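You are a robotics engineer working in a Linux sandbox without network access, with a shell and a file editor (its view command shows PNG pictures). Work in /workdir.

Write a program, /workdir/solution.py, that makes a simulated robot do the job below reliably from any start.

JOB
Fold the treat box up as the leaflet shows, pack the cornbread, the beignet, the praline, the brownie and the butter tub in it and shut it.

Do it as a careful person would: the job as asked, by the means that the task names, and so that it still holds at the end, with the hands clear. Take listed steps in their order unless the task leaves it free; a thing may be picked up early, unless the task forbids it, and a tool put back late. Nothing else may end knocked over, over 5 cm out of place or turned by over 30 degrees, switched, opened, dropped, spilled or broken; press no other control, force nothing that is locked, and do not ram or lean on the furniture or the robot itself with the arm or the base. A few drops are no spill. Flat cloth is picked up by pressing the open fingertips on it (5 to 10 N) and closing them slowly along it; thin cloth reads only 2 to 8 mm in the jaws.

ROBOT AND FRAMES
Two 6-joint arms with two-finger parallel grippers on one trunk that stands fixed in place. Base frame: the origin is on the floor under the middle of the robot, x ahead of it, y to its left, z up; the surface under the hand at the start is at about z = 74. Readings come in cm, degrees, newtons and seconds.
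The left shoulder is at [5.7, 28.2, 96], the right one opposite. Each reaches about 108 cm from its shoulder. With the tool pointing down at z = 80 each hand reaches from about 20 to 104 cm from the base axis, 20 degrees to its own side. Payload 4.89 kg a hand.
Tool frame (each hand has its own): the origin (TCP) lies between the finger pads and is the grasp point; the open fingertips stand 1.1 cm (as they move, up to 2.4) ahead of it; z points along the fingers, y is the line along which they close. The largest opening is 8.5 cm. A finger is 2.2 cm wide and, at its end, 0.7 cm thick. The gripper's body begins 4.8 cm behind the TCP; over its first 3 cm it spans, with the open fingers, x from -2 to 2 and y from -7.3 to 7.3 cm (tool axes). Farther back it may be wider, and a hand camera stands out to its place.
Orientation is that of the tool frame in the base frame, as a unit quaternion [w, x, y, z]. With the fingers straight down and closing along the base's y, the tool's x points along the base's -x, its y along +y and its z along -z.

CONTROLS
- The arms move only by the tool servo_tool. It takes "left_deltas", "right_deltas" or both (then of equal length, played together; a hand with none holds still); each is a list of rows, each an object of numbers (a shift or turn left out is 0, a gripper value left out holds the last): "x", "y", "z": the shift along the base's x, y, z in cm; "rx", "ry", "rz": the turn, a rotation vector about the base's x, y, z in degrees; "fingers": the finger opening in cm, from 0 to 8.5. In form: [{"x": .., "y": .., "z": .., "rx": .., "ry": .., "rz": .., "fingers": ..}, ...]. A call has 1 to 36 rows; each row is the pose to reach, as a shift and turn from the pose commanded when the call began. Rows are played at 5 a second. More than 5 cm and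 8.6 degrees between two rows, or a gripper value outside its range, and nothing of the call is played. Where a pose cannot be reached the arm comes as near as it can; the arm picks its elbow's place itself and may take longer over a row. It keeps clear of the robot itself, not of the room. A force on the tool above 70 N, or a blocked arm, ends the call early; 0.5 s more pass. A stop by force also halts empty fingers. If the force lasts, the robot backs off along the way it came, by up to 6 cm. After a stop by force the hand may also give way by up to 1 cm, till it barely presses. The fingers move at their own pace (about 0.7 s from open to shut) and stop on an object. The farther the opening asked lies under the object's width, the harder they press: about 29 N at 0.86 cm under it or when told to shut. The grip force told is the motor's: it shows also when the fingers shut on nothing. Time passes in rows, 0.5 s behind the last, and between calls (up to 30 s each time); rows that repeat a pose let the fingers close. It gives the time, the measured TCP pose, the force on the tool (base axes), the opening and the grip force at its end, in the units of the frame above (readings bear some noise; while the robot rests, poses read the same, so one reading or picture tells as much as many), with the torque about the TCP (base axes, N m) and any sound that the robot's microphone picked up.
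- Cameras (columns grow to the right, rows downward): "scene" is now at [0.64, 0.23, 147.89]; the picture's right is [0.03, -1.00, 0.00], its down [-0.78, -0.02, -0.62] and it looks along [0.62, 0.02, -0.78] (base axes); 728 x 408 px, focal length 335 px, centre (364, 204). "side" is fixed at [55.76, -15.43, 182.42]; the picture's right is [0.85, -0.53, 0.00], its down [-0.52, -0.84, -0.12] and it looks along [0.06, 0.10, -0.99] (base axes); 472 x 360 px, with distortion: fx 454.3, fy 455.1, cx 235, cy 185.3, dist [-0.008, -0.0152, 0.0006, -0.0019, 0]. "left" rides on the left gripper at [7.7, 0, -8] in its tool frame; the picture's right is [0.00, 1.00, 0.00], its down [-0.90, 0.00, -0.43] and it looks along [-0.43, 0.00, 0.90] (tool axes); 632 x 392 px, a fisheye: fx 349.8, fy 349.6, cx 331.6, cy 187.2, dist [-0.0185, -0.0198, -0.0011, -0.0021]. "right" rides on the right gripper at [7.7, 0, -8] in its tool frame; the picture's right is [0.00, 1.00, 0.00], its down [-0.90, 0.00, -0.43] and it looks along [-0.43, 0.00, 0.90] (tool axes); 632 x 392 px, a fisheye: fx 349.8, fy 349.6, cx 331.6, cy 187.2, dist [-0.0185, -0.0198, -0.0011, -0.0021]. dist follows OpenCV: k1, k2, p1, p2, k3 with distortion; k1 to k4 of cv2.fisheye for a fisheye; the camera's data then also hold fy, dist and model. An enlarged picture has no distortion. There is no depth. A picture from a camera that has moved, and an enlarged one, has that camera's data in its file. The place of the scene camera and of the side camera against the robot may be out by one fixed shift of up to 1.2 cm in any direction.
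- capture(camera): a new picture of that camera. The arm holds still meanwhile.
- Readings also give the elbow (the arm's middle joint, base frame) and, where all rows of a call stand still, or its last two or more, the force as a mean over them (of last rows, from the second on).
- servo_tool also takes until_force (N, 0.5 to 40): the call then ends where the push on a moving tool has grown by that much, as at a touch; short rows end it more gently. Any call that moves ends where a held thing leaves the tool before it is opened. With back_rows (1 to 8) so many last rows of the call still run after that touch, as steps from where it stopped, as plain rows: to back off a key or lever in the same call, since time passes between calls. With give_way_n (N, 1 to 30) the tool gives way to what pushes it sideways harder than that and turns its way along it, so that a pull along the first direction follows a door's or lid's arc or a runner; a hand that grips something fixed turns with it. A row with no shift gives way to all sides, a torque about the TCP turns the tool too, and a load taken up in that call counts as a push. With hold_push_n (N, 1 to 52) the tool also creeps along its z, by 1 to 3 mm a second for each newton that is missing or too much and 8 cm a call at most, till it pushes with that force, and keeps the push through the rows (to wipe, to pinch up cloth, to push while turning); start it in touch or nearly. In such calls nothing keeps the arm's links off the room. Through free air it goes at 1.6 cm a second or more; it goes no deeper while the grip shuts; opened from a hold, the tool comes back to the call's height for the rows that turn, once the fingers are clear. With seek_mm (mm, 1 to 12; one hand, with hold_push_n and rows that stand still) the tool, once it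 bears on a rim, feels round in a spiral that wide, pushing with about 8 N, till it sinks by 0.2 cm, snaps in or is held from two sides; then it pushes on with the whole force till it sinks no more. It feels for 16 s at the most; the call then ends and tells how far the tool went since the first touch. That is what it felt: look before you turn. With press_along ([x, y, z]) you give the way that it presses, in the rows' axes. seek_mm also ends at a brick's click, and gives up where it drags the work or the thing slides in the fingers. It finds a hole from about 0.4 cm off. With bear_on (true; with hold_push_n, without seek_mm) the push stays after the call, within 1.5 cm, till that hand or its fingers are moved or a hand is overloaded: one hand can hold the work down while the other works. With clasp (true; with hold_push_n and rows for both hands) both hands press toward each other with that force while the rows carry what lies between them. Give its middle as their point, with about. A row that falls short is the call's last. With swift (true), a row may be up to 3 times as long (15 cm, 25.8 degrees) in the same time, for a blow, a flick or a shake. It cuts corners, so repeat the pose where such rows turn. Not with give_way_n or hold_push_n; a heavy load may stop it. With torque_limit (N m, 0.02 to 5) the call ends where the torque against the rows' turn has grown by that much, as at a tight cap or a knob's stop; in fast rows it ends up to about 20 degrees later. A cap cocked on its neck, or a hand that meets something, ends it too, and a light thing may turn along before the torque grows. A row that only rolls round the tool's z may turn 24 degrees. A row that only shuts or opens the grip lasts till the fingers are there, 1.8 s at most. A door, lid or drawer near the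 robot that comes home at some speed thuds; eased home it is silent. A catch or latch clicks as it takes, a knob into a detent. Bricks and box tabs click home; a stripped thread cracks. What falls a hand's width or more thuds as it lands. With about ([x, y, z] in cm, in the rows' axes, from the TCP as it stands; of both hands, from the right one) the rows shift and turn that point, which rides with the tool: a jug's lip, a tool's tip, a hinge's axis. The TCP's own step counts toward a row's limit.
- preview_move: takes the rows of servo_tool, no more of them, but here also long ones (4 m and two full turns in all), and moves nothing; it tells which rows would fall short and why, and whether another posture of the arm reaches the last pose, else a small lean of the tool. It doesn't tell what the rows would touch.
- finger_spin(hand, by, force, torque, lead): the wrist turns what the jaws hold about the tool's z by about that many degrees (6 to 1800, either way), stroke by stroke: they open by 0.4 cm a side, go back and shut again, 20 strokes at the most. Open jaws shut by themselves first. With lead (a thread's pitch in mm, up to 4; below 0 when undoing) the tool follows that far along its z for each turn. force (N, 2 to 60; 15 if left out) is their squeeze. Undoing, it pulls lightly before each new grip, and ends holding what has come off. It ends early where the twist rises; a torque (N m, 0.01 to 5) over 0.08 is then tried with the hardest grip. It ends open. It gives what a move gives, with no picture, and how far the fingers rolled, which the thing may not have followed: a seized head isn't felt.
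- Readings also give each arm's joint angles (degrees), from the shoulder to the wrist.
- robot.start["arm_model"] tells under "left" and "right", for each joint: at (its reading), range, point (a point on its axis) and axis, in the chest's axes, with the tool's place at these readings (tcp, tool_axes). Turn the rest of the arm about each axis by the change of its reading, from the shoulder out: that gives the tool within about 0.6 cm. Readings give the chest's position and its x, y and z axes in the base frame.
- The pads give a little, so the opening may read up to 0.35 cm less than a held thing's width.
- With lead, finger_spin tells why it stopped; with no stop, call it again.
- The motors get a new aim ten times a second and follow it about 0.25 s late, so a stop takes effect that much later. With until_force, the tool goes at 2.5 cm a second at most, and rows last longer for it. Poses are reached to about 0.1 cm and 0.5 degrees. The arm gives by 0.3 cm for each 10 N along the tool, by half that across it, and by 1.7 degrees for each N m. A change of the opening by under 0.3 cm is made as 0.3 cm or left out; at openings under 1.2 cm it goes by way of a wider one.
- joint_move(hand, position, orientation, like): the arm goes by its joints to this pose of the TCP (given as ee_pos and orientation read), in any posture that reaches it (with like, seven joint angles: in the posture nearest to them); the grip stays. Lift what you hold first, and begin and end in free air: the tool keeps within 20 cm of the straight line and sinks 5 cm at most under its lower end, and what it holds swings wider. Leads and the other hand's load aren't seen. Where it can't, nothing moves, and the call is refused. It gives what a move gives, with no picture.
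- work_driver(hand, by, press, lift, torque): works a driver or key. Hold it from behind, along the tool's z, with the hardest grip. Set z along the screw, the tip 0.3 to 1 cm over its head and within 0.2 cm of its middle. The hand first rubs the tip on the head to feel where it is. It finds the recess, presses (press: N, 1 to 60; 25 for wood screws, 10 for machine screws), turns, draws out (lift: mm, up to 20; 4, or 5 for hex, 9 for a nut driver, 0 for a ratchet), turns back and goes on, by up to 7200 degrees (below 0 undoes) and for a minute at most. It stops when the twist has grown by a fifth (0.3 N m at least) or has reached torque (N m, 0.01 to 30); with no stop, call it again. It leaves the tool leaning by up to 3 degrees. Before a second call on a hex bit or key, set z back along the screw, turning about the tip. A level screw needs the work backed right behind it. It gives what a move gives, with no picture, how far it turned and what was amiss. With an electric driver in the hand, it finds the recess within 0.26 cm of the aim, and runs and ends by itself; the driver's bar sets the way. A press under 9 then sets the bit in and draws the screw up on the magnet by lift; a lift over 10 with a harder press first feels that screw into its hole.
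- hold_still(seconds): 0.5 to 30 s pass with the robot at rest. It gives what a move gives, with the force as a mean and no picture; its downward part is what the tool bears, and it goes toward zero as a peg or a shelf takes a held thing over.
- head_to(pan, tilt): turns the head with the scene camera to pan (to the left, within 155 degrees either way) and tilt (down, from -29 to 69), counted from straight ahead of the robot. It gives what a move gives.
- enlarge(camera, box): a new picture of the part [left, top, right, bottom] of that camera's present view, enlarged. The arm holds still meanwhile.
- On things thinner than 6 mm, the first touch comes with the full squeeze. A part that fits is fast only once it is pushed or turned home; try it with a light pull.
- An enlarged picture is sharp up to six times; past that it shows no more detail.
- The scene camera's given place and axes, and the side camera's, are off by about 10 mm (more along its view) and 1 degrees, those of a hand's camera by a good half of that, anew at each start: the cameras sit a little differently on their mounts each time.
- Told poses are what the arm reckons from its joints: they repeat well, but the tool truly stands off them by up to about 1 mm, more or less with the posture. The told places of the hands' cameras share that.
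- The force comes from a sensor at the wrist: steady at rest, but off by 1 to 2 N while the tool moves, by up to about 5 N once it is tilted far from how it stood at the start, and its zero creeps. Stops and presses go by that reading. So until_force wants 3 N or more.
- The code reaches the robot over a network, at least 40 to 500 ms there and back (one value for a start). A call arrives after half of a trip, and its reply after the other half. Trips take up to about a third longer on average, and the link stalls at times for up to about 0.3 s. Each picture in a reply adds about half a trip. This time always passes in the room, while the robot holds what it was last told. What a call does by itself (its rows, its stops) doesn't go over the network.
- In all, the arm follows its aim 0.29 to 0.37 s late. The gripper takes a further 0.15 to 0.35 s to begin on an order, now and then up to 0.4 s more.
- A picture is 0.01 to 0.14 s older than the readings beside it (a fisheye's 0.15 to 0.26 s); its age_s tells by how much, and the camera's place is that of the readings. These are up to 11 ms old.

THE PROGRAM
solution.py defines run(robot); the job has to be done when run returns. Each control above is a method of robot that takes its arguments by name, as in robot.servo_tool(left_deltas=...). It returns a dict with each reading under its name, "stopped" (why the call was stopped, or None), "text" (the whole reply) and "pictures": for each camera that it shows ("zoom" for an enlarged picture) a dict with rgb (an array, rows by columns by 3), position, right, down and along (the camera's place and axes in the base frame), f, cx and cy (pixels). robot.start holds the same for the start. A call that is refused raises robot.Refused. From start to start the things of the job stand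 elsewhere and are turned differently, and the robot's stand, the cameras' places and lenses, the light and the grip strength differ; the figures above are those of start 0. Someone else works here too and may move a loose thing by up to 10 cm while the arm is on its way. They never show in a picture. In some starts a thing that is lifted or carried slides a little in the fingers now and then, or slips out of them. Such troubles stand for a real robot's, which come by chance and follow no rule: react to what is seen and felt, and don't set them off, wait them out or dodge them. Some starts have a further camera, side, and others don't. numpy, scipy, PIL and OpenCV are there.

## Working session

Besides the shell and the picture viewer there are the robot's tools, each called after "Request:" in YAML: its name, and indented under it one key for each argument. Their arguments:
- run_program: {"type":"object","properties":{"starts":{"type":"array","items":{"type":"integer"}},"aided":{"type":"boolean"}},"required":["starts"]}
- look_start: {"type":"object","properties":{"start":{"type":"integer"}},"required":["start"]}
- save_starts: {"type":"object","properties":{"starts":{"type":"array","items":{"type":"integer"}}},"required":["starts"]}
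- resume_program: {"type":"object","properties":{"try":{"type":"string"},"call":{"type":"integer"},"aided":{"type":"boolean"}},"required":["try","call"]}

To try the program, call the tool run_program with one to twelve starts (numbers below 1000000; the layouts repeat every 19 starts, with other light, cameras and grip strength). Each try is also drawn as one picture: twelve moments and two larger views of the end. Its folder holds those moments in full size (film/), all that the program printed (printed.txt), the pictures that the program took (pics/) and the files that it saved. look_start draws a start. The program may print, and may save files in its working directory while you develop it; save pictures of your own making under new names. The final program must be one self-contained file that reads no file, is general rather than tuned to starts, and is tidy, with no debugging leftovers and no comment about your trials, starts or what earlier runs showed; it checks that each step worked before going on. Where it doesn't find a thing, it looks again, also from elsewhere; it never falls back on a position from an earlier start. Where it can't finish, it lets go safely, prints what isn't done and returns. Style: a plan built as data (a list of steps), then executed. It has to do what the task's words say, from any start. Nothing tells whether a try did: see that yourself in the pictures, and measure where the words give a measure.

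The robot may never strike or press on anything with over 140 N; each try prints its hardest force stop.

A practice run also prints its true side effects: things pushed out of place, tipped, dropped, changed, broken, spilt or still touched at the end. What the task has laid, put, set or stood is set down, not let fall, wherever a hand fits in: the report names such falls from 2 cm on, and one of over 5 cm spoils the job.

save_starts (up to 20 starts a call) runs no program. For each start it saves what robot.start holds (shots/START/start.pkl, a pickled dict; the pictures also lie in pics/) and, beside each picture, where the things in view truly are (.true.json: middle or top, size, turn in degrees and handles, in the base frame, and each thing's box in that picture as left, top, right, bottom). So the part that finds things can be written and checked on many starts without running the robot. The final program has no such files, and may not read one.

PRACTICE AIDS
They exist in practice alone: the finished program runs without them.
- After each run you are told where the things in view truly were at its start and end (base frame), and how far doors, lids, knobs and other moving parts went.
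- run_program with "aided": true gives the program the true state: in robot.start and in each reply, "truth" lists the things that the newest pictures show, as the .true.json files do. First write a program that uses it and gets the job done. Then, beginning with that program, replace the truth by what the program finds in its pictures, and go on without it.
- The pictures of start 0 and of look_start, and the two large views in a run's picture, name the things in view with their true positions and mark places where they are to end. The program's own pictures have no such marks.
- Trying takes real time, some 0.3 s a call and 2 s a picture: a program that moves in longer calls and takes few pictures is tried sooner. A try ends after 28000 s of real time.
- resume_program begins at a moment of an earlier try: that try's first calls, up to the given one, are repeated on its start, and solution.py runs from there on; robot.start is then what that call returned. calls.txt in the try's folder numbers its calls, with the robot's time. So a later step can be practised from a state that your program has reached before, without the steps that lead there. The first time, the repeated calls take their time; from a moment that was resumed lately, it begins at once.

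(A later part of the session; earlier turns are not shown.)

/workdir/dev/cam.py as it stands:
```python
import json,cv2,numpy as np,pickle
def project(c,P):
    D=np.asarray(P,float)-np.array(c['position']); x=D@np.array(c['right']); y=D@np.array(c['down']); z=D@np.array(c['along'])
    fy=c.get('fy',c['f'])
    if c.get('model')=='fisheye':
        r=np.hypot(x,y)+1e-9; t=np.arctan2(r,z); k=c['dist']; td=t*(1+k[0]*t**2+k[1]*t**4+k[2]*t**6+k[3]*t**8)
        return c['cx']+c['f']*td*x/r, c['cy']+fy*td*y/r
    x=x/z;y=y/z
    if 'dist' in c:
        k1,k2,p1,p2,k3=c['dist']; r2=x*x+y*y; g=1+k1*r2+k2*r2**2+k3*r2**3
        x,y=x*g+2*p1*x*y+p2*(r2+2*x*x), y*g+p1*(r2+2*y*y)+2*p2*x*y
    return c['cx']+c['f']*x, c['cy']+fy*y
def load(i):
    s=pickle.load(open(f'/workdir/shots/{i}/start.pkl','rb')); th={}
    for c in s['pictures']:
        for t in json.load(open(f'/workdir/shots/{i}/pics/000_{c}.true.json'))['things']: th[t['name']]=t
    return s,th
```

```bash
cd /workdir; ls; ls dev; cat dev/a_core.py
```

```text
dev
pics
runs
shots
solution.py
start0
a_core.py
b_skills.py
cam.py
dbg.py
e1.py
e2.py
e3.py
e4.py
e5.py
e6.py
fake.py
geo.py
kin.py
lib0.py
mk.sh
mont.py
ops0.py
probe.pkl
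rect.py
t.py
top.py
"""Folds the flat treat box as its leaflet shows, packs the five foods in it and shuts it.

Lengths are in cm and angles in degrees. The box frame has its origin on the table under the middle
of the box's base, y toward the front wall and x across, toward the side that is farther from the robot.
"""
from collections import namedtuple
from itertools import product

import cv2
import numpy as np
from scipy.optimize import least_squares
from scipy.spatial.distance import cdist
from scipy.spatial.transform import Rotation

HANDS = ("left", "right")
OTHER = {"left": "right", "right": "left"}
X, Y, Z = np.eye(3)
DOWN = np.diag([-1.0, 1.0, -1.0])
Pose = namedtuple("Pose", "p R w")


class Trouble(Exception):
    """A step did not work out."""


class NoWay(Trouble):
    """The arms cannot get there."""


# ---------------------------------------------------------------- geometry

def vec(*values):
    return np.array(values, float)


def unit(v):
    return np.asarray(v, float) / np.linalg.norm(v)


def sin(degrees):
    return np.sin(np.radians(degrees))


def cos(degrees):
    return np.cos(np.radians(degrees))


def wrap(degrees, period=360):
    return (degrees + period / 2) % period - period / 2


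def heading(v):
    return np.degrees(np.arctan2(v[1], v[0]))


def turned(rotvec):
    return cv2.Rodrigues(np.radians(np.asarray(rotvec, float)))[0]


def rotvec_of(R):
    return np.degrees(Rotation.from_matrix(R).as_rotvec())


def tool(camera, toward=0.0, lean=0.0):
    """Fingers down with the hand camera at one heading, then the wrist leant toward another."""
    return turned(lean * vec(-sin(toward), cos(toward), 0)) @ turned((camera + 180) * Z) @ DOWN


def tip_length(w):
    """How far the fingertips stand ahead of the TCP at opening w."""
    return np.sqrt(5.715 ** 2 - (w / 2 - 0.6) ** 2) - 3.26


class Frame:
    """A place and a heading on the table."""

    def __init__(self, origin, yaw):
        self.origin, self.yaw, self.R = vec(*origin), float(yaw), turned(yaw * Z)

    def out(self, points):
        return np.asarray(points, float) @ self.R.T + self.origin

    def into(self, points):
        return (np.asarray(points, float) - self.origin) @ self.R

    def tip(self, point, R, w=0.0, part=(0, 0, 0)):
        """The TCP pose that puts the fingertips, or a part of them in tool axes, at a point of this frame."""
        R = self.R @ R
        return Pose(self.out(point) - R @ (vec(*part) + tip_length(w) * Z), R, w)


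def raised(pose, height):
    return Pose(pose.p + height * Z, pose.R, pose.w)


# ---------------------------------------------------------------- the box

CARD = 0.19
WALL = 5.42
Panel = namedtuple("Panel", "parent hinge out outline")


def both_halves(half):
    return half + [(-x, y) for x, y in reversed(half)]


def box_panels():
    """The panels of the flat blank, each with a point of its crease and the way it lies from there."""
    panels = {
        "base": Panel(None, (0, 0), (1, 0), both_halves([(8.6, -7.46), (8.6, 7.46)])),
        "front wall": Panel("base", (0, 7.46), (0, 1), both_halves([(8.65, 7.46), (8.65, 12.87)])),
        "wall top": Panel("front wall", (0, 12.87), (0, 1), both_halves([(8.4, 12.87), (8.4, 13.35)])),
        "inner wall": Panel("wall top", (0, 13.35), (0, 1), both_halves(
            [(8.37, 13.35), (8.08, 18.57), (6.39, 18.57), (6.39, 18.77), (3.1, 18.77), (3.1, 18.57)])),
        "back wall": Panel("base", (0, -7.46), (0, -1), both_halves([(8.6, -12.87), (8.6, -7.46)])),
        "lid": Panel("back wall", (0, -12.87), (0, -1), both_halves([(8.28, -27.07), (8.28, -12.87)])),
        "flap": Panel("lid", (0, -27.07), (0, -1), both_halves([(6.65, -31.67), (7.78, -27.07)])),
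    }
    side = [(8.6, -7.23), (14.03, -7.23), (14.03, 7.23), (8.6, 7.23)]
    ear = [(8.85, 7.23), (13.87, 7.23), (13.87, 11.26), (12.88, 13.2), (8.85, 13.2)]
    wing = [(8.28, -13.3), (9.25, -13.46), (10.23, -14.1), (11.15, -15.14), (12.07, -16.55), (13.08, -18.4),
            (13.08, -24.65), (8.28, -26.5)]
    for name, sx in (("far", 1), ("near", -1)):
        panels[f"{name} side"] = Panel("base", (8.6 * sx, 0), (sx, 0), [(x * sx, y) for x, y in side])
        panels[f"{name} wing"] = Panel("lid", (8.28 * sx, -21.5), (sx, 0), [(x * sx, y) for x, y in wing])
        for end, sy in (("front", 1), ("back", -1)):
            panels[f"{name} {end} ear"] = Panel(f"{name} side", (8.6 * sx, 7.23 * sy), (0, sy),
                                                [(x * sx, y * sy) for x, y in ear])
    return panels


PANELS = box_panels()


def folded(name, points, angles):
    """Where points of a flat panel are in the box frame, with the creases at these angles."""
    points = np.asarray(points, float)
    while name != "base":
        panel = PANELS[name]
        hinge = vec(*panel.hinge, CARD / 2)
        points = (points - hinge) @ turned(np.cross(vec(*panel.out, 0), Z) * angles.get(name, 0)).T + hinge
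        name = panel.parent
    return points


def along_outline(outline, spacing):
    corners = np.array(outline, float)
    return np.vstack([np.linspace(a, b, int(np.linalg.norm(b - a) / spacing) + 1, endpoint=False)
                      for a, b in zip(corners, np.roll(corners, -1, 0))])


def card_points(angles):
    """Points on the card that stands up from the table, for keeping clear of it."""
    points = [vec(0, 0, -50)[None]]
    for name, panel in PANELS.items():
        rim = along_outline(panel.outline, 1.4)
        flat = np.vstack([rim, (rim[::2] + rim.mean(0)) / 2])
        spots = folded(name, np.c_[flat, np.full(len(flat), CARD / 2)], angles)
        points.append(spots[spots[:, 2] > 0.8])
    return np.vstack(points)


# ---------------------------------------------------------------- the arms

JOINT_LIMITS = vec((-165, -90, 12, -60, 15, -168), (165, 107, 156, 268, 165, 168))
LINKS = ((0, 1, 8, 5.5), (1, 2, 3, 5.8), (2, 3, 12, 4.2), (3, 4, 4, 4.2), (4, 5, 4, 4.2), (5, 6, 4, 4.0))
FINGER_BALLS = 6


def arm_joints(hand, pose):
    """The joint angles and the points between the links at a pose, or None where it is out of reach."""
    mirror = vec(1, -1 if hand == "left" else 1, 1)
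    shoulder = vec(6, -42, 96)
    along, across = mirror * pose.R[:, 2], mirror * pose.R[:, 0]
    wrist = mirror * pose.p - 24.21 * along
    away = np.hypot(*(wrist - shoulder)[:2])
    if away <= 14:
        return None
    q1 = np.radians(heading(wrist - shoulder)) - np.arcsin(13.4 / away)
    ahead, aside = vec(np.cos(q1), np.sin(q1), 0), vec(-np.sin(q1), np.cos(q1), 0)
    roll = np.arcsin(np.clip(-along @ aside, -0.999, 0.999))
    up = -(along + np.sin(roll) * aside)
    pitch = np.arctan2(up @ ahead, up[2])
    link = np.cos(pitch) * ahead - np.sin(pitch) * Z
    bend = wrist - 10 * link
    far, high = (bend - shoulder) @ ahead, (bend - shoulder)[2]
    fold = (far ** 2 + high ** 2 - 42.5 ** 2 - 39.2 ** 2) / (2 * 42.5 * 39.2)
    if abs(fold) > 1:
        return None
    q3 = np.arccos(fold)
    q2 = np.arctan2(far, high) - np.arctan2(39.2 * np.sin(q3), 42.5 + 39.2 * fold)
    q6 = np.arctan2(link @ np.cross(along, across), -link @ across)
    elbow = shoulder + 0.7 * aside + 42.5 * (np.sin(q2) * ahead + np.cos(q2) * Z)
    points = np.array([shoulder + 13.8 * aside, elbow + 13.1 * aside, elbow, bend - 12.7 * aside, bend, wrist,
                       wrist + 13 * along])
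    return np.degrees([q1, q2, q3, q2 + q3 - pitch, roll + np.pi / 2, q6]), points * mirror


def arm_balls(hand, pose):
    """Balls (x, y, z, radius) that cover an arm, its fingers first, or None where it cannot take the pose."""
    found = arm_joints(hand, pose)
    if found is None or (found[0] < JOINT_LIMITS[0]).any() or (found[0] > JOINT_LIMITS[1]).any():
        return None
    half, tip = pose.w / 2, tip_length(pose.w)
    balls = [(0, s * (half + 0.45), tip - h, 1.1) for h in (1.1, 2.4, 3.7) for s in (1, -1)]
    balls += [(0, s * (half + 1.4), tip - 5.6, 1.9) for s in (1, -1)]
    balls += [(0, s * (4.5 + 0.2 * half), -6.4, 1.9) for s in (1, -1)]
    balls += [(0, 0, -7.6, 3.0), (-3.4, 0, -10.5, 2.7), (5, 0, -10.8, 2.0), (8.2, 0, -10.3, 2.6)]
    balls = np.array(balls, float)
    balls[:, :3] = balls[:, :3] @ pose.R.T + pose.p
    links = [np.c_[np.linspace(found[1][a], found[1][b], n), np.full(n, radius)] for a, b, n, radius in LINKS]
    return np.vstack([balls] + links)


def gap(a, b):
    return (cdist(a[:, :3], b[:, :3]) - a[:, 3:] - b[:, 3]).min()


def between(hand, a, b, step, turn):
    """Poses from a to b in even rows; the hand spins the way that its last joint allows."""
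    def tilt_and_spin(pose):
        axis = np.cross(Z, -pose.R[:, 2])
        tilt = axis * np.degrees(np.arccos(np.clip(-pose.R[2, 2], -1, 1))) / max(np.linalg.norm(axis), 1e-9)
        spin = heading(-(turned(-tilt) @ pose.R)[:, 0])
        found = arm_joints(hand, pose)
        if found is not None:
            joints = (found[0][0] - found[0][5]) * (-1 if hand == "left" else 1)
            spin = joints + wrap(spin - joints)
        return tilt + spin * Z

    first, last = tilt_and_spin(a), tilt_and_spin(b)
    count = max(1, int(np.ceil(max(np.linalg.norm(b.p - a.p) / step, np.linalg.norm(last - first) / turn) - 1e-6)))

    def at(f):
        now = first + f * (last - first)
        return Pose(a.p + f * (b.p - a.p), turned(now * (1, 1, 0)) @ turned(now * Z) @ DOWN, a.w + f * (b.w - a.w))
    return at, count


def rows_through(paths, step=4.5, turn=7.8):
    """Rows that lead each hand through its poses, the hands keeping pace with each other."""
    rows = {hand: [] for hand in paths}
    for i in range(1, max(map(len, paths.values()))):
        legs = {hand: between(hand, path[min(i - 1, len(path) - 1)], path[min(i, len(path) - 1)], step, turn)
                for hand, path in paths.items()}
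        count = max(n for _, n in legs.values())
        for hand, (at, _) in legs.items():
            rows[hand] += [at(k / count) for k in range(1, count + 1)]
    return rows


def nearest_on(poses, point):
    """The pose on the line through these poses that is nearest to a point."""
    found = []
    for a, b in zip(poses, poses[1:]):
        leg = b.p - a.p
        found.append(b._replace(p=a.p + leg * np.clip((point - a.p) @ leg / max(leg @ leg, 1e-9), 0, 1)))
    return min(found, key=lambda pose: np.linalg.norm(pose.p - point))


class Room:
    """The fixed things. The table's frame has x inward from its front edge and y = 0 at the leaflet's middle."""

    def __init__(self, table):
        self.table = table

    def clearance(self, balls):
        """How far an arm is from the room and from the robot's own stand and shoulder."""
        if balls is None:
            return -20.0
        depth, along, height = self.table.into(balls[:, :3]).T
        radius = balls[:, 3]

        def outside(*beyond):
            beyond = np.array(beyond)
            return np.linalg.norm(np.maximum(beyond, 0), axis=0) + np.minimum(beyond.max(0), 0) - radius

        slope = ((22.4 - depth) * 26.5 + height * 16.6) / np.hypot(26.5, 16.6)
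        gaps = [outside(39.0 - depth, height - 14.4), outside(45 - depth, -22 - along), outside(53 - depth),
                outside(slope, height - 26.7, np.abs(along) - 21.2),
                outside(depth - 21, np.abs(along + 7) - 12.5, height - 3.4)[FINGER_BALLS:],
                outside(height)[FINGER_BALLS:], outside(balls[:, 0] - 15, balls[:, 2] - 82)]
        return min(min(g.min() for g in gaps), gap(balls[:FINGER_BALLS + 8], balls[FINGER_BALLS + 8:FINGER_BALLS + 11]) - 3.5)


class Arms:
    """Moves the two arms and keeps track of what they were told."""

    def __init__(self, robot):
        self.robot, self.reply = robot, robot.start
        self.told = {hand: self.pose(hand) for hand in HANDS}

    def pose(self, hand):
        w, x, y, z = self.reply[hand + "_orientation"]
        return Pose(vec(*self.reply[hand + "_ee_pos"]), Rotation.from_quat([x, y, z, w]).as_matrix(),
                    float(np.clip(self.reply[hand + "_grip_width"], 0, 8.5)))

    def force(self, hand):
        return vec(*self.reply.get(hand + "_mean force", self.reply[hand + "_wrist_force"]))

    def fingertip(self, hand, part=(0, 0, 0)):
        pose = self.pose(hand)
        return pose.p + pose.R @ (vec(*part) + tip_length(pose.w) * Z)

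    def take_as_told(self, hand):
        """After pressing, the pose that was told is not known exactly; in free air it is where the hand is."""
        self.told[hand] = self.pose(hand)._replace(w=self.told[hand].w)

    def play(self, rows, **options):
        """Plays rows of poses and tells whether a touch that was asked for ended them."""
        for first in range(0, max(map(len, rows.values())), 36):
            chunk = {hand: poses[first:first + 36] for hand, poses in rows.items()}
            for hand, poses in chunk.items():
                told = self.told[hand]
                options[hand + "_deltas"] = [
                    dict(zip(("x", "y", "z", "rx", "ry", "rz", "fingers"),
                             map(float, np.r_[pose.p - told.p, rotvec_of(pose.R @ told.R.T), np.clip(pose.w, 0, 8.5)])))
                    for pose in poses]
            self.reply = self.robot.servo_tool(**options)
            text, stopped = self.reply["text"], self.reply["stopped"]
            fell_short = "out of reach" in text
            touched = bool(stopped) and "as much as was asked" in text
            for hand, poses in chunk.items():
                if touched:
                    self.told[hand] = nearest_on([self.told[hand]] + poses, self.pose(hand).p)
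                elif stopped or fell_short or "hold_push_n" in options:
                    self.told[hand] = self.pose(hand)._replace(w=poses[-1].w)
                else:
                    self.told[hand] = poses[-1]
            if touched:
                return True
            if stopped or fell_short:
                raise Trouble(f"a move ended early ({stopped or 'out of reach'})")
        return False

    def move(self, hand, poses, step=4.5, turn=7.8, dwell=0, **options):
        rows = rows_through({hand: [self.told[hand]] + list(poses)}, step, turn)[hand]
        return self.play({hand: rows + rows[-1:] * dwell}, **options)
```

```bash
cd /workdir; cat dev/b_skills.py; cat dev/dbg.py; cat dev/e5.py; cat dev/mk.sh; cat dev/fake.py
```

```text
# ---------------------------------------------------------------- choosing and reaching poses

Stance = namedtuple("Stance", "room hand work hold")
ENOUGH = 2.0
FINGERS_APART = 2.4


def holds(frame, spots, height=CARD):
    """Ways to press two fingertips side by side on the card at one of these spots."""
    return [frame.tip((*spot, height + 1.1 * sin(lean)), tool(toward + flip, toward, lean), FINGERS_APART)
            for spot, toward, (lean, flip) in product(spots, range(0, 360, 30), ((12, 0), (25, 0), (25, 180), (38, 180)))]


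class Job:
    """The robot at work, with what it knows of the room and of the box."""

    def __init__(self, robot):
        self.arms = Arms(robot)
        self.room = self.box = None
        self.angles = {}
        self.holding = {}

    def card_gap(self, balls, angles, first=0):
        card = self.box.out(card_points(angles))
        return (cdist(balls[first:FINGER_BALLS + 8, :3], card) - balls[first:FINGER_BALLS + 8, 3:]).min()

    def best_stance(self, works, hold_poses, shapes, hands=HANDS):
        """The working hand, its path and the holding hand's pose that leave the most room."""
        card = self.box.out(np.vstack([card_points(angles) for angles in shapes]))
        best, best_score = Stance(-np.inf, None, None, None), -np.inf
        for hand in hands:
            holders = []
            kept = self.holding.get(OTHER[hand])
            if kept and not any(np.linalg.norm(kept.p - pose.p) < 0.5 for pose in hold_poses):
                kept = None
            for pose in [kept] * bool(kept) + hold_poses:
                balls = arm_balls(OTHER[hand], pose)
                room = min(self.room.clearance(balls), self.room.clearance(arm_balls(OTHER[hand], raised(pose, 8))))
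                if room > -3:
                    hand_balls = balls[:FINGER_BALLS + 8]
                    room = min(room, (cdist(hand_balls[:, :3], card) - hand_balls[:, 3:]).min() + 1.2)
                    holders.append((min(room, ENOUGH), 0.0 if pose is kept else 0.5, pose, balls))
            holders.sort(key=lambda holder: holder[1] - holder[0])
            for work, poses, handicap in works:
                balls = [arm_balls(hand, pose) for pose in poses]
                room = min(map(self.room.clearance, balls))
                if room < -10 or np.abs(np.diff([arm_joints(hand, pose)[0][5] for pose in poses])).max() > 120:
                    continue
                balls = np.vstack(balls)
                for hold_room, change, pose, hold_balls in holders:
                    if min(room, hold_room) - handicap - change > best_score:
                        least = min(room, hold_room, gap(balls, hold_balls))
                        if least - handicap - change > best_score:
                            best, best_score = Stance(least, hand, work, pose), least - handicap - change
        return best

    def route_room(self, rows, fixed, card):
        """The least room along rows of poses, the other hand staying where it is fixed."""
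        least = np.inf
        for i in range(len(next(iter(rows.values())))):
            balls = {hand: arm_balls(hand, rows[hand][i]) for hand in rows}
            least = min(least, *map(self.room.clearance, balls.values()))
            if least < -10:
                break
            for hand_balls in balls.values():
                near = hand_balls[:FINGER_BALLS + 8]
                least = min(least, (cdist(near[:, :3], card) - near[:, 3:]).min())
            both = {**fixed, **balls}
            if all(b is not None for b in both.values()):
                least = min(least, gap(both["left"], both["right"]))
        return least

    def parked(self, hand):
        side = 1 if hand == "left" else -1
        return Frame((0, 0, 0), 0).tip((40, 30 * side, 112), DOWN, self.arms.told[hand].w)

    def travel(self, **goals):
        """Takes one or both hands to poses in free air by a way that is clear."""
        starts = self.arms.told
        card = self.box.out(card_points(self.angles)) if self.box else vec(0, 0, 0)[None]
        fixed = {hand: arm_balls(hand, starts[hand]) for hand in HANDS if hand not in goals}

        def ways(hand):
            a, b = starts[hand], goals[hand]
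            outward = vec(0, 12 if hand == "left" else -12, 0)
            for lift, shift in ((0, 0), (6, 0), (6, 1), (14, 0), (14, 1), (24, 0), (24, 1.7)):
                top = max(a.p[2], b.p[2]) + lift
                ends = [Pose(vec(*p.p[:2], top) + shift * outward, p.R, p.w) for p in (a, b)]
                yield [a, *ends, b] if lift else [a, b, b, b]
            yield [a, raised(a, 6), self.parked(hand), raised(b, 6), b]

        def schedules(paths):
            yield paths
            if len(paths) == 2:
                for first in HANDS:
                    early, late = paths[first], paths[OTHER[first]]
                    yield {first: early[:-1] + early[-2:-1] * (len(late) - 2) + early[-1:],
                           OTHER[first]: late[:1] * (len(early) - 2) + late}

        needed = min(1.0, *(self.route_room({hand: [poses[hand]] for hand in goals}, fixed, card) - 0.3
                            for poses in (starts, goals)))
        choices = [dict(zip(goals, paths)) for paths in product(*map(ways, goals))]
        routes = sorted((rows_through(paths) for choice in choices for paths in schedules(choice)),
                        key=lambda rows: len(next(iter(rows.values()))))
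        for rows in routes:
            if self.route_room(rows, fixed, card) >= max(needed, -1.5):
                self.arms.play(rows)
                return
        raise NoWay("no clear way for the arms")

    def take_stance(self, stance, first):
        """Brings the working hand over its first pose and presses the card down with the other."""
        if stance.room < 0:
            raise Trouble("no room for both hands")
        holder = OTHER[stance.hand]
        if self.holding.get(holder) is stance.hold:
            try:
                return self.travel(**{stance.hand: first})
            except NoWay:
                pass
        self.let_go()
        self.travel(**{stance.hand: first, holder: raised(stance.hold, 7)})
        self.arms.move(holder, [raised(stance.hold, 2), raised(stance.hold, 0.8)], dwell=1)
        if not self.arms.move(holder, [raised(stance.hold, -0.6)], step=0.3, until_force=4):
            raise Trouble("the holding hand found nothing to press on")
        self.arms.move(holder, [self.arms.told[holder]], dwell=3, hold_push_n=18, press_along=[0, 0, -1], bear_on=True)
        self.holding[holder] = stance.hold

    def let_go(self):
        """Lifts the holding hand off the card."""
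        while self.holding:
            hand, _ = self.holding.popitem()
            pose = self.arms.told[hand]
            self.arms.move(hand, [raised(pose, 2), raised(pose, 7.5)], dwell=1)
            self.arms.take_as_told(hand)

    # ------------------------------------------------------------ folding

    def edge_pushes(self, name, offsets):
        """Ways to set shut fingers against the free edge of a flat panel, as functions of (outward, height).

        The fingers lean in over the card, so that their leading edge is the lowest; they straighten up as they go.
        """
        panel = PANELS[name]
        out = vec(*panel.out, 0)
        inward = heading(-out)
        for offset, flip, lean, last in product(offsets, (0, 180), (13,), (5, -8)):
            foot = vec(*panel.hinge, 0) + offset * np.cross(Z, out)

            def at(outward, height, done=0.0, foot=foot, flip=flip, lean=lean, last=last):
                R = tool(inward + flip, inward, lean + (last - lean) * done)
                return self.box.tip(foot + outward * out + height * Z, R, 0.0, (-1.1 if flip else 1.1, 0, 0))
            yield at, 0.3 * (last < 0)

    def find_edge(self, hand, at, length):
        """Feels for the table, then bears on the card's edge; returns how far out and how high the fingers are told to be."""
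        arms = self.arms
        outward = unit(at(1, 0).p - at(0, 0).p)

        def where():
            offset = arms.told[hand].p - at(0, 0).p
            return offset @ outward, offset[2]

        start = length + 0.8
        arms.move(hand, [at(start, 2), at(start, 0.6)], dwell=1)
        idle = arms.force(hand)
        height = -0.3
        if arms.move(hand, [at(start, -0.5)], step=0.12, until_force=3):
            height = where()[1] + 0.03 * (arms.force(hand) - idle)[2] + 0.06
        for _ in range(4):
            if not arms.move(hand, [at(where()[0], height), at(length - 0.7, height)], step=0.14, until_force=5):
                raise Trouble("the fingers missed the card's edge")
            arms.move(hand, [at(where()[0] - 0.3, height)], dwell=2)
            push = arms.force(hand) - idle
            if push @ outward > 4 and push[2] < 0.6 * push @ outward:
                return where()
            height += 0.03 * np.clip(push[2], 0, 2)
        raise Trouble("the fingers do not bear on the card's edge")

    def pry_up(self, hand, at, length):
        """Lifts a flat panel's edge once by friction, so that it stays a little up, and bears on it again from lower down."""
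        edge, height = self.find_edge(hand, at, length)
        lift = [at(edge - length * (1 - cos(a)), height + length * sin(a)) for a in (2, 5, 10, 16, 23, 30, 36)]
        back = [at(edge + 0.8, 2.2), at(edge + 0.8, 0.9), at(edge + 0.8, 0.3), at(edge + 0.5, height + 0.1)]
        self.arms.move(hand, lift[:-1] + lift[-1:] * 2 + back + [at(edge + 0.05, height + 0.1)], dwell=2)
        log(self, "pried")
        return edge + 0.05

    def crease(self, name, length, final, offsets, spots):
        """Lifts a flat panel by friction on its edge and pushes it over well past upright."""
        radius = 0.76 * length

        def over(at, angles):
            return [at(radius * cos(a) + 0.09 * sin(a), 0.1 + radius * sin(a) - 0.09 * cos(a), min(1, (a - 55) / 70))
                    for a in angles]

        works = [(at, [at(length + 0.8, 8), at(length + 0.8, 0), *over(at, (90, final))], handicap)
                 for at, handicap in self.edge_pushes(name, offsets)]
        shapes = [{**self.angles, name: a} for a in (100, 125, final)]
        stance = self.best_stance(works, holds(self.box, spots), shapes)
        hand, at = stance.hand, stance.work
        self.take_stance(stance, at(length + 0.8, 8))
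        edge = self.pry_up(hand, at, length)
        lift = [at(edge - length * (1 - cos(a)), length * sin(a) - 0.4) for a in (10, 16, 23, 31, 39, 47, 55)]
        self.arms.move(hand, lift + over(at, np.linspace(72, 145, 7)), dwell=1)
        log(self, name)
        for a in np.arange(152, final + 1, 6):
            self.arms.move(hand, over(at, [a]), step=0.2, dwell=1)
            log(self, a)
        self.arms.move(hand, over(at, np.linspace(final, 95, 3)[1:]) + [at(0.5, length + 2.5, 0.6)])
        self.angles[name] = 85

    def fold_side(self, side):
        sx = 1 if side == "far" else -1
        self.crease(f"{side} side", WALL, 165 if sx > 0 else 177, (-4.5, 4.5, 0), [(-2 * sx, y) for y in (-4, 4)])

    def fold_ear(self, side, end):
        """Takes an ear loosely between the fingers and turns it round, nearly flat against its side."""
        sx, sy = (1 if side == "far" else -1), (1 if end == "front" else -1)
        foot = vec(8.6 * sx, 7.23 * sy, 0)

        def fork(flip, toward, lean):
            def at(angle, up=0.0, w=0.7):
                slant = turned(2 * sx * Y)
                ear = vec(-sx * sin(angle), sy * cos(angle), 0)
                point = foot + slant @ (4.4 * ear + (2.6 + up) * Z)
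                return self.box.tip(point, turned(lean * np.cross(Z, ear) * toward) @ slant @ tool(heading(ear) + flip), w)
            return at

        forks = [(fork(flip, toward, lean), lean / 40) for flip, (toward, lean) in
                 product((0, 180), ((0, 0), (1, 12), (-1, 12)))]
        works = [(at, [at(0, 6, 4), at(0, 0, 4), at(50), at(100), at(150)], handicap) for at, handicap in forks]
        spots = [(0, -2 * sy), (0, -4 * sy), (-3 * sx, -2 * sy), (-4 * sx, 0), (0, -11)][:5 if end == "front" else 4]
        stance = self.best_stance(works, holds(self.box, spots), [self.angles])
        at = stance.work
        self.take_stance(stance, at(0, 6, 4))
        self.arms.move(stance.hand, [at(0, 2, 4), at(0, 0, 4), at(0)], dwell=4)
        self.arms.move(stance.hand, [at(a) for a in np.linspace(7.5, 150, 20)], dwell=2)
        self.arms.move(stance.hand, [at(a) for a in np.linspace(142.5, 82.5, 9)] + [at(82.5, 3), at(82.5, 6)])
        self.angles[f"{side} {end} ear"] = 76

    def curl_point(self, wall, curl, along):
        """(y, z) of the point of the inner wall's outer face that lies so far from its crease."""
        top = min(0.78 * curl, 90)
        angles = {"front wall": wall, "wall top": top, "inner wall": curl - top}
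        return folded("inner wall", (0, 13.35 + along, 0), angles)[1:]

    def raise_front(self):
        """Lifts the front strip by its end, so that the wall comes up and the rest curls over the ears."""
        shapes = [(48, 62, 4.1), (62, 60, 4.1), (77, 60, 4.1), (91, 62, 4.1), (93, 75, 4.1), (93, 88, 4.1), (93, 100, 4.1), (93, 112, 4.1), (92, 124, 4.1), (90, 136, 4.1)]

        def along(at, shapes):
            return [at(*self.curl_point(*shape) - (13.35, 0), min(1, (shape[0] + shape[1] - 100) / 60)) for shape in shapes]

        works = [(at, [at(6, 8), at(6, 0), *along(at, shapes[::2] + shapes[-1:])], handicap)
                 for at, handicap in self.edge_pushes("inner wall", (0,))]
        stance = self.best_stance(works, holds(self.box, [(0, -4), (0, -3), (0, -2)]), [self.angles])
        hand, at = stance.hand, stance.work
        self.take_stance(stance, at(6, 8))
        edge = self.pry_up(hand, at, 5.22)
        lift = [self.curl_point(wall, curl, 5.22) for wall, curl in
                ((0, 12), (2, 17), (5, 23), (10, 30), (15, 39), (21, 47), (28, 54), (36, 60))]
        self.arms.move(hand, [at(y - 18.57 + edge, z - 0.6) for y, z in lift])
        log(self, "lifted")
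        for k in range(10):
            self.arms.move(hand, along(at, shapes[k:k + 1]), step=0.8, dwell=0)
            log(self, "curled", shapes[k][:2])
            if self.arms.force(hand)[2] > 15: break
        look(self)
        self.arms.move(hand, along(at, shapes[7::-2]) + [at(0, 12, 0.5)])
        self.angles.update({"front wall": 45, "wall top": 33, "inner wall": 33})


import pickle, base64, time
np.set_printoptions(precision=2, suppress=True, linewidth=200)
SHORT={"right side":"ns","left side":"fs","right front ear":"nfe","left front ear":"ffe","right back ear":"nbe","left back ear":"fbe","front wall":"fw","wall top":"wt","inner wall":"iw","back wall":"bw","lid":"lid","right lid wing":"nw","left lid wing":"fwg","lid flap":"flap"}
SEEN={}
def truth(job):
    for t in job.arms.reply.get("truth",[]): SEEN[t["name"]]=t
    return SEEN
def log(job,*what):
    r=job.arms.reply; truth(job); out=[]
    for t in r.get("truth",[]):
        if t["name"]=="treat box": out.insert(0,f"box{job.box.into(t['centre'])} {wrap(t['yaw']+180-job.box.yaw):.0f}/{t['tilt']}")
        elif t["name"][10:] in SHORT and abs(t["now"])>1.5: out.append(f"{SHORT[t['name'][10:]]}={t['now']:.0f}")
    F=[np.round(job.arms.force(h)@job.box.R,1) for h in HANDS]
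    snd=[l for l in r["text"].split("\n") if "sound" in l or "heard" in l]
    print(f"#{N[0]} t{r['t']:.0f}",*what,*out[:1],*sorted(out[1:]),"F",*F,*snd)
N=[0]
class Counting:
    def __init__(s,robot): s.r=robot; s.start=robot.start; s.Refused=robot.Refused
    def __getattr__(s,k):
        def f(**kw):
            r=getattr(s.r,k)(**kw); N[0]+=1
            bad=[l for l in r["text"].split("\n") if "leant" in l or "its limit" in l or "out of reach" in l]
            if bad: print(N[0],bad,r["left_joint angles"],r["right_joint angles"])
            return r
        return f
def true_frames(job):
    t=truth(job); b=t["treat box"]; job.box=Frame((*b["centre"][:2],74),b["yaw"]+180)
    if job.room is None:
        l=t["box leaflet"]; f=Frame((*l["centre"][:2],74),l["yaw"]+90); job.room=Room(Frame(f.out((-32,0,0)),f.yaw))
def look(job,p=(0,0,2),rad=14,cam="scene"):
    r=job.arms.robot.capture(camera=cam); c=r["pictures"][cam]
    d=job.box.out(p)-c["position"]; z=d@c["along"]
    u=c["cx"]+c["f"]*(d@c["right"])/z; v=c["cy"]+c["f"]*(d@c["down"])/z; k=rad*c["f"]/z; H,W=c["rgb"].shape[:2]
    job.arms.reply=job.arms.robot.enlarge(camera=cam,box=[int(max(0,u-k*W/H)),int(max(0,v-k)),int(min(W,u+k*W/H)),int(min(H,v+k))])
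_ts=Job.take_stance
def _take(self,stance,first):
    def d(P): R=self.box.R.T@P.R; return f"cam{heading(R[:,0]):.0f} lean{np.degrees(np.arccos(np.clip(-R[2,2],-1,1))):.0f}@{heading(-R[:,2]):.0f}"
    if stance.hand: print(f"  stance {stance.room:.1f} {stance.hand} {d(first)} hold{self.box.into(stance.hold.p+stance.hold.R[:,2]*2.4)[:2].round(0)} {d(stance.hold)}")
    _ts(self,stance,first)
Job.take_stance=_take
_play=Arms.play
VERB=[None]
def _p(self,rows,**kw):
    r=_play(self,rows,**kw); job=VERB[0]
    if job:
        for h in rows:
            e=(self.pose(h).p-self.told[h].p)@job.box.R
            print(f"   {N[0]} {h[0]} {'T' if r else '-'} tip{job.box.into(self.fingertip(h))} err{e} F{np.round(self.force(h)@job.box.R,1)}")
    return r
Arms.play=_p
def verbose(job,on): VERB[0]=job if on else None
STATE=None
def steps_run(robot,steps):
    job=Job(Counting(robot)); first=0
    if STATE:
        first,N[0],d,told,seen=pickle.loads(base64.b64decode(STATE)); SEEN.update(seen)
        job.box=Frame(*d["box"]); job.room=Room(Frame(*d["table"])); job.angles=d["angles"]; job.holding={h:Pose(*v) for h,v in d["holding"].items()}; job.__dict__.update(d.get("more",{}))
        job.arms.told={h:Pose(*v) for h,v in told.items()}
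    for i,(name,*args) in list(enumerate(steps))[first:]:
        true_frames(job)
        d=dict(box=(job.box.origin,job.box.yaw),table=(job.room.table.origin,job.room.table.yaw),angles=job.angles,holding={h:tuple(v) for h,v in job.holding.items()})
        pickle.dump((i,N[0],d,{h:tuple(v) for h,v in job.arms.told.items()},SEEN),open(f"state{i}.pkl","wb"))
        t=time.time(); print(f"== {i} {getattr(name,'__name__',name)} {args} at call {N[0]}")
        try: (getattr(job,name) if isinstance(name,str) else lambda *a: name(job,*a))(*args)
        except Trouble as e: log(job,"TROUBLE",e); break
        log(job,"done")
    look(job)
_fe=Job.find_edge
def _f(self,*a):
    n=N[0]; r=_fe(self,*a); print("   edge",np.array(r),N[0]-n,np.round(self.arms.force(a[0])@self.box.R,1)); return r
Job.find_edge=_f
def run(robot):
    steps_run(robot,[("fold_side","far"),("fold_side","near")]+[("fold_ear",s,e) for e in ("back","front") for s in ("near","far")]+[("raise_front",)])
#!/bin/bash
# mk.sh main.py [run_dir state_index]
cd /workdir; cat dev/a_core.py dev/b_skills.py dev/dbg.py $1 > solution.py
if [ -n "$2" ]; then python3 - "$2" "$3" <<'PY'
import sys,base64,glob,pickle
d=glob.glob(f'/workdir/runs/{sys.argv[1]}*')[0]; f=glob.glob(f'{d}/**/state{sys.argv[2]}.pkl',recursive=True)[0]
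b=open(f,'rb').read(); print(d,'call',pickle.loads(b)[1])
open('/workdir/solution.py','a').write(f'STATE={base64.b64encode(b)!r}\n')
PY
fi
"dry run without physics"
import sys,json,time; sys.path.insert(0,'/workdir/dev')
from cam import load
import os; os.chdir('/tmp')
exec(open('/workdir/solution.py').read())
class Fake:
    Refused=RuntimeError
    def __init__(s,i):
        st,th=load(i); s.start=dict(st); s.start['truth']=list(th.values()); s.t=0
        s.P={h:(vec(*st[h+'_ee_pos']),DOWN,8.5) for h in HANDS}; s.last=s.start
    def rep(s,stop=None):
        r=dict(s.start); r['t']=s.t; r['text']='as much as was asked' if stop else ''; r['stopped']=stop
        for h,(p,R,w) in s.P.items():
            q=Rotation.from_matrix(R).as_quat(); r[h+'_ee_pos']=p; r[h+'_orientation']=[q[3],*q[:3]]; r[h+'_grip_width']=w
        return r
    def servo_tool(s,**kw):
        for h in HANDS:
            rows=kw.get(h+'_deltas')
            if not rows: continue
            A=np.array([[r[k] for k in('x','y','z','rx','ry','rz')] for r in rows]); A=np.vstack([np.zeros(6),A])
            assert len(rows)<=36 and np.linalg.norm(np.diff(A[:,:3],axis=0),axis=1).max()<=5.0
            Rs=Rotation.from_rotvec(np.radians(A[:,3:])); assert np.degrees((Rs[1:]*Rs[:-1].inv()).magnitude()).max()<=8.6
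            f=0.55 if 'until_force' in kw else 1
            p,R,w=s.P[h]; s.P[h]=(p+f*A[-1,:3],turned(f*A[-1,3:])@R,rows[-1]['fingers']); n=len(rows)
        s.t+=n*.2+.9
        return s.rep('touch' if 'until_force' in kw else None)
    def capture(s,**kw): return s.rep()
    enlarge=hold_still=head_to=capture
Job.find_edge=lambda s,h,at,L:(L-0.3,0.06)
for i in eval(sys.argv[1]):
    t=time.time(); SEEN.clear(); run(Fake(i)); print('cpu',round(time.time()-t,1))
```

View /workdir/start0/pics/000_scene.png

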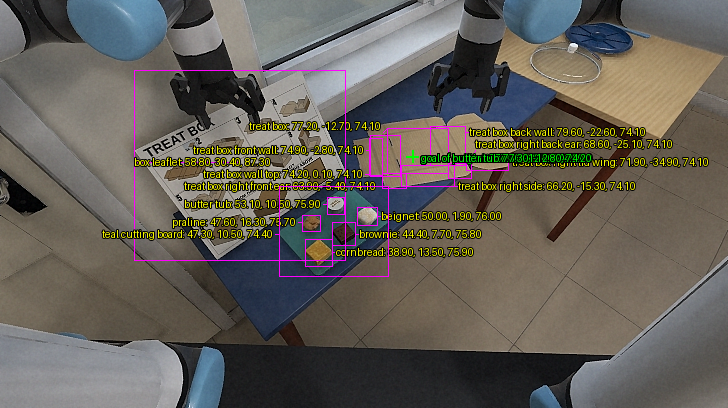

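```bash
cd /workdir; ls runs; ls runs/024*; ls shots; ls shots/5; cat dev/cam.py; cat dev/mont.py; ls pics | head -50; nproc
```

```text
002_start0
003_start9
004_start9
005_start9
006_start9
007_start3
008_start5
009_start5
010_start5
011_start5
012_start9
013_start9
014_start5
015_start24
015_start5
016_start5
017_start5
018_start5
019_start5
020_start5
021_start5
022_start5
023_start5
024_start5
calls.txt
film
film.png
pics
printed.txt
solution.py
state0.pkl
state1.pkl
state2.pkl
state3.pkl
0
1
10
11
12
13
14
15
16
17
18
2
3
4
5
6
7
8
9
pics
start.pkl
import json,cv2,numpy as np,pickle
def project(c,P):
    D=np.asarray(P,float)-np.array(c['position']); x=D@np.array(c['right']); y=D@np.array(c['down']); z=D@np.array(c['along'])
    fy=c.get('fy',c['f'])
    if c.get('model')=='fisheye':
        r=np.hypot(x,y)+1e-9; t=np.arctan2(r,z); k=c['dist']; td=t*(1+k[0]*t**2+k[1]*t**4+k[2]*t**6+k[3]*t**8)
        return c['cx']+c['f']*td*x/r, c['cy']+fy*td*y/r
    x=x/z;y=y/z
    if 'dist' in c:
        k1,k2,p1,p2,k3=c['dist']; r2=x*x+y*y; g=1+k1*r2+k2*r2**2+k3*r2**3
        x,y=x*g+2*p1*x*y+p2*(r2+2*x*x), y*g+p1*(r2+2*y*y)+2*p2*x*y
    return c['cx']+c['f']*x, c['cy']+fy*y
def load(i):
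    s=pickle.load(open(f'/workdir/shots/{i}/start.pkl','rb')); th={}
    for c in s['pictures']:
        for t in json.load(open(f'/workdir/shots/{i}/pics/000_{c}.true.json'))['things']: th[t['name']]=t
    return s,th
import sys,glob
from PIL import Image, ImageDraw
d=sorted(glob.glob('/workdir/runs/*'))[-1] if sys.argv[1]=='last' else glob.glob(f'/workdir/runs/{sys.argv[1]}*')[0]
pat=sys.argv[2]; cols=int(sys.argv[3]); 
fs=sorted(glob.glob(f'{d}/pics/*{pat}.png')); fs=[f for f in fs if '/000_' not in f]
if len(sys.argv)>4: fs=eval('fs['+sys.argv[4]+']')
sc=float(sys.argv[5]) if len(sys.argv)>5 else 1
ims=[Image.open(f) for f in fs]; ims=[i.resize((int(i.width*sc),int(i.height*sc)),Image.LANCZOS) for i in ims]
w=max(i.width for i in ims);h=max(i.height for i in ims)
W=Image.new('RGB',(w*cols,h*((len(ims)+cols-1)//cols)))
for j,im in enumerate(ims):
    ImageDraw.Draw(im).text((3,3),fs[j].split('/')[-1],fill=(255,255,0)); W.paste(im,((j%cols)*w,(j//cols)*h))
W.save('/tmp/a.png'); print(d,len(fs),W.size)
2
```

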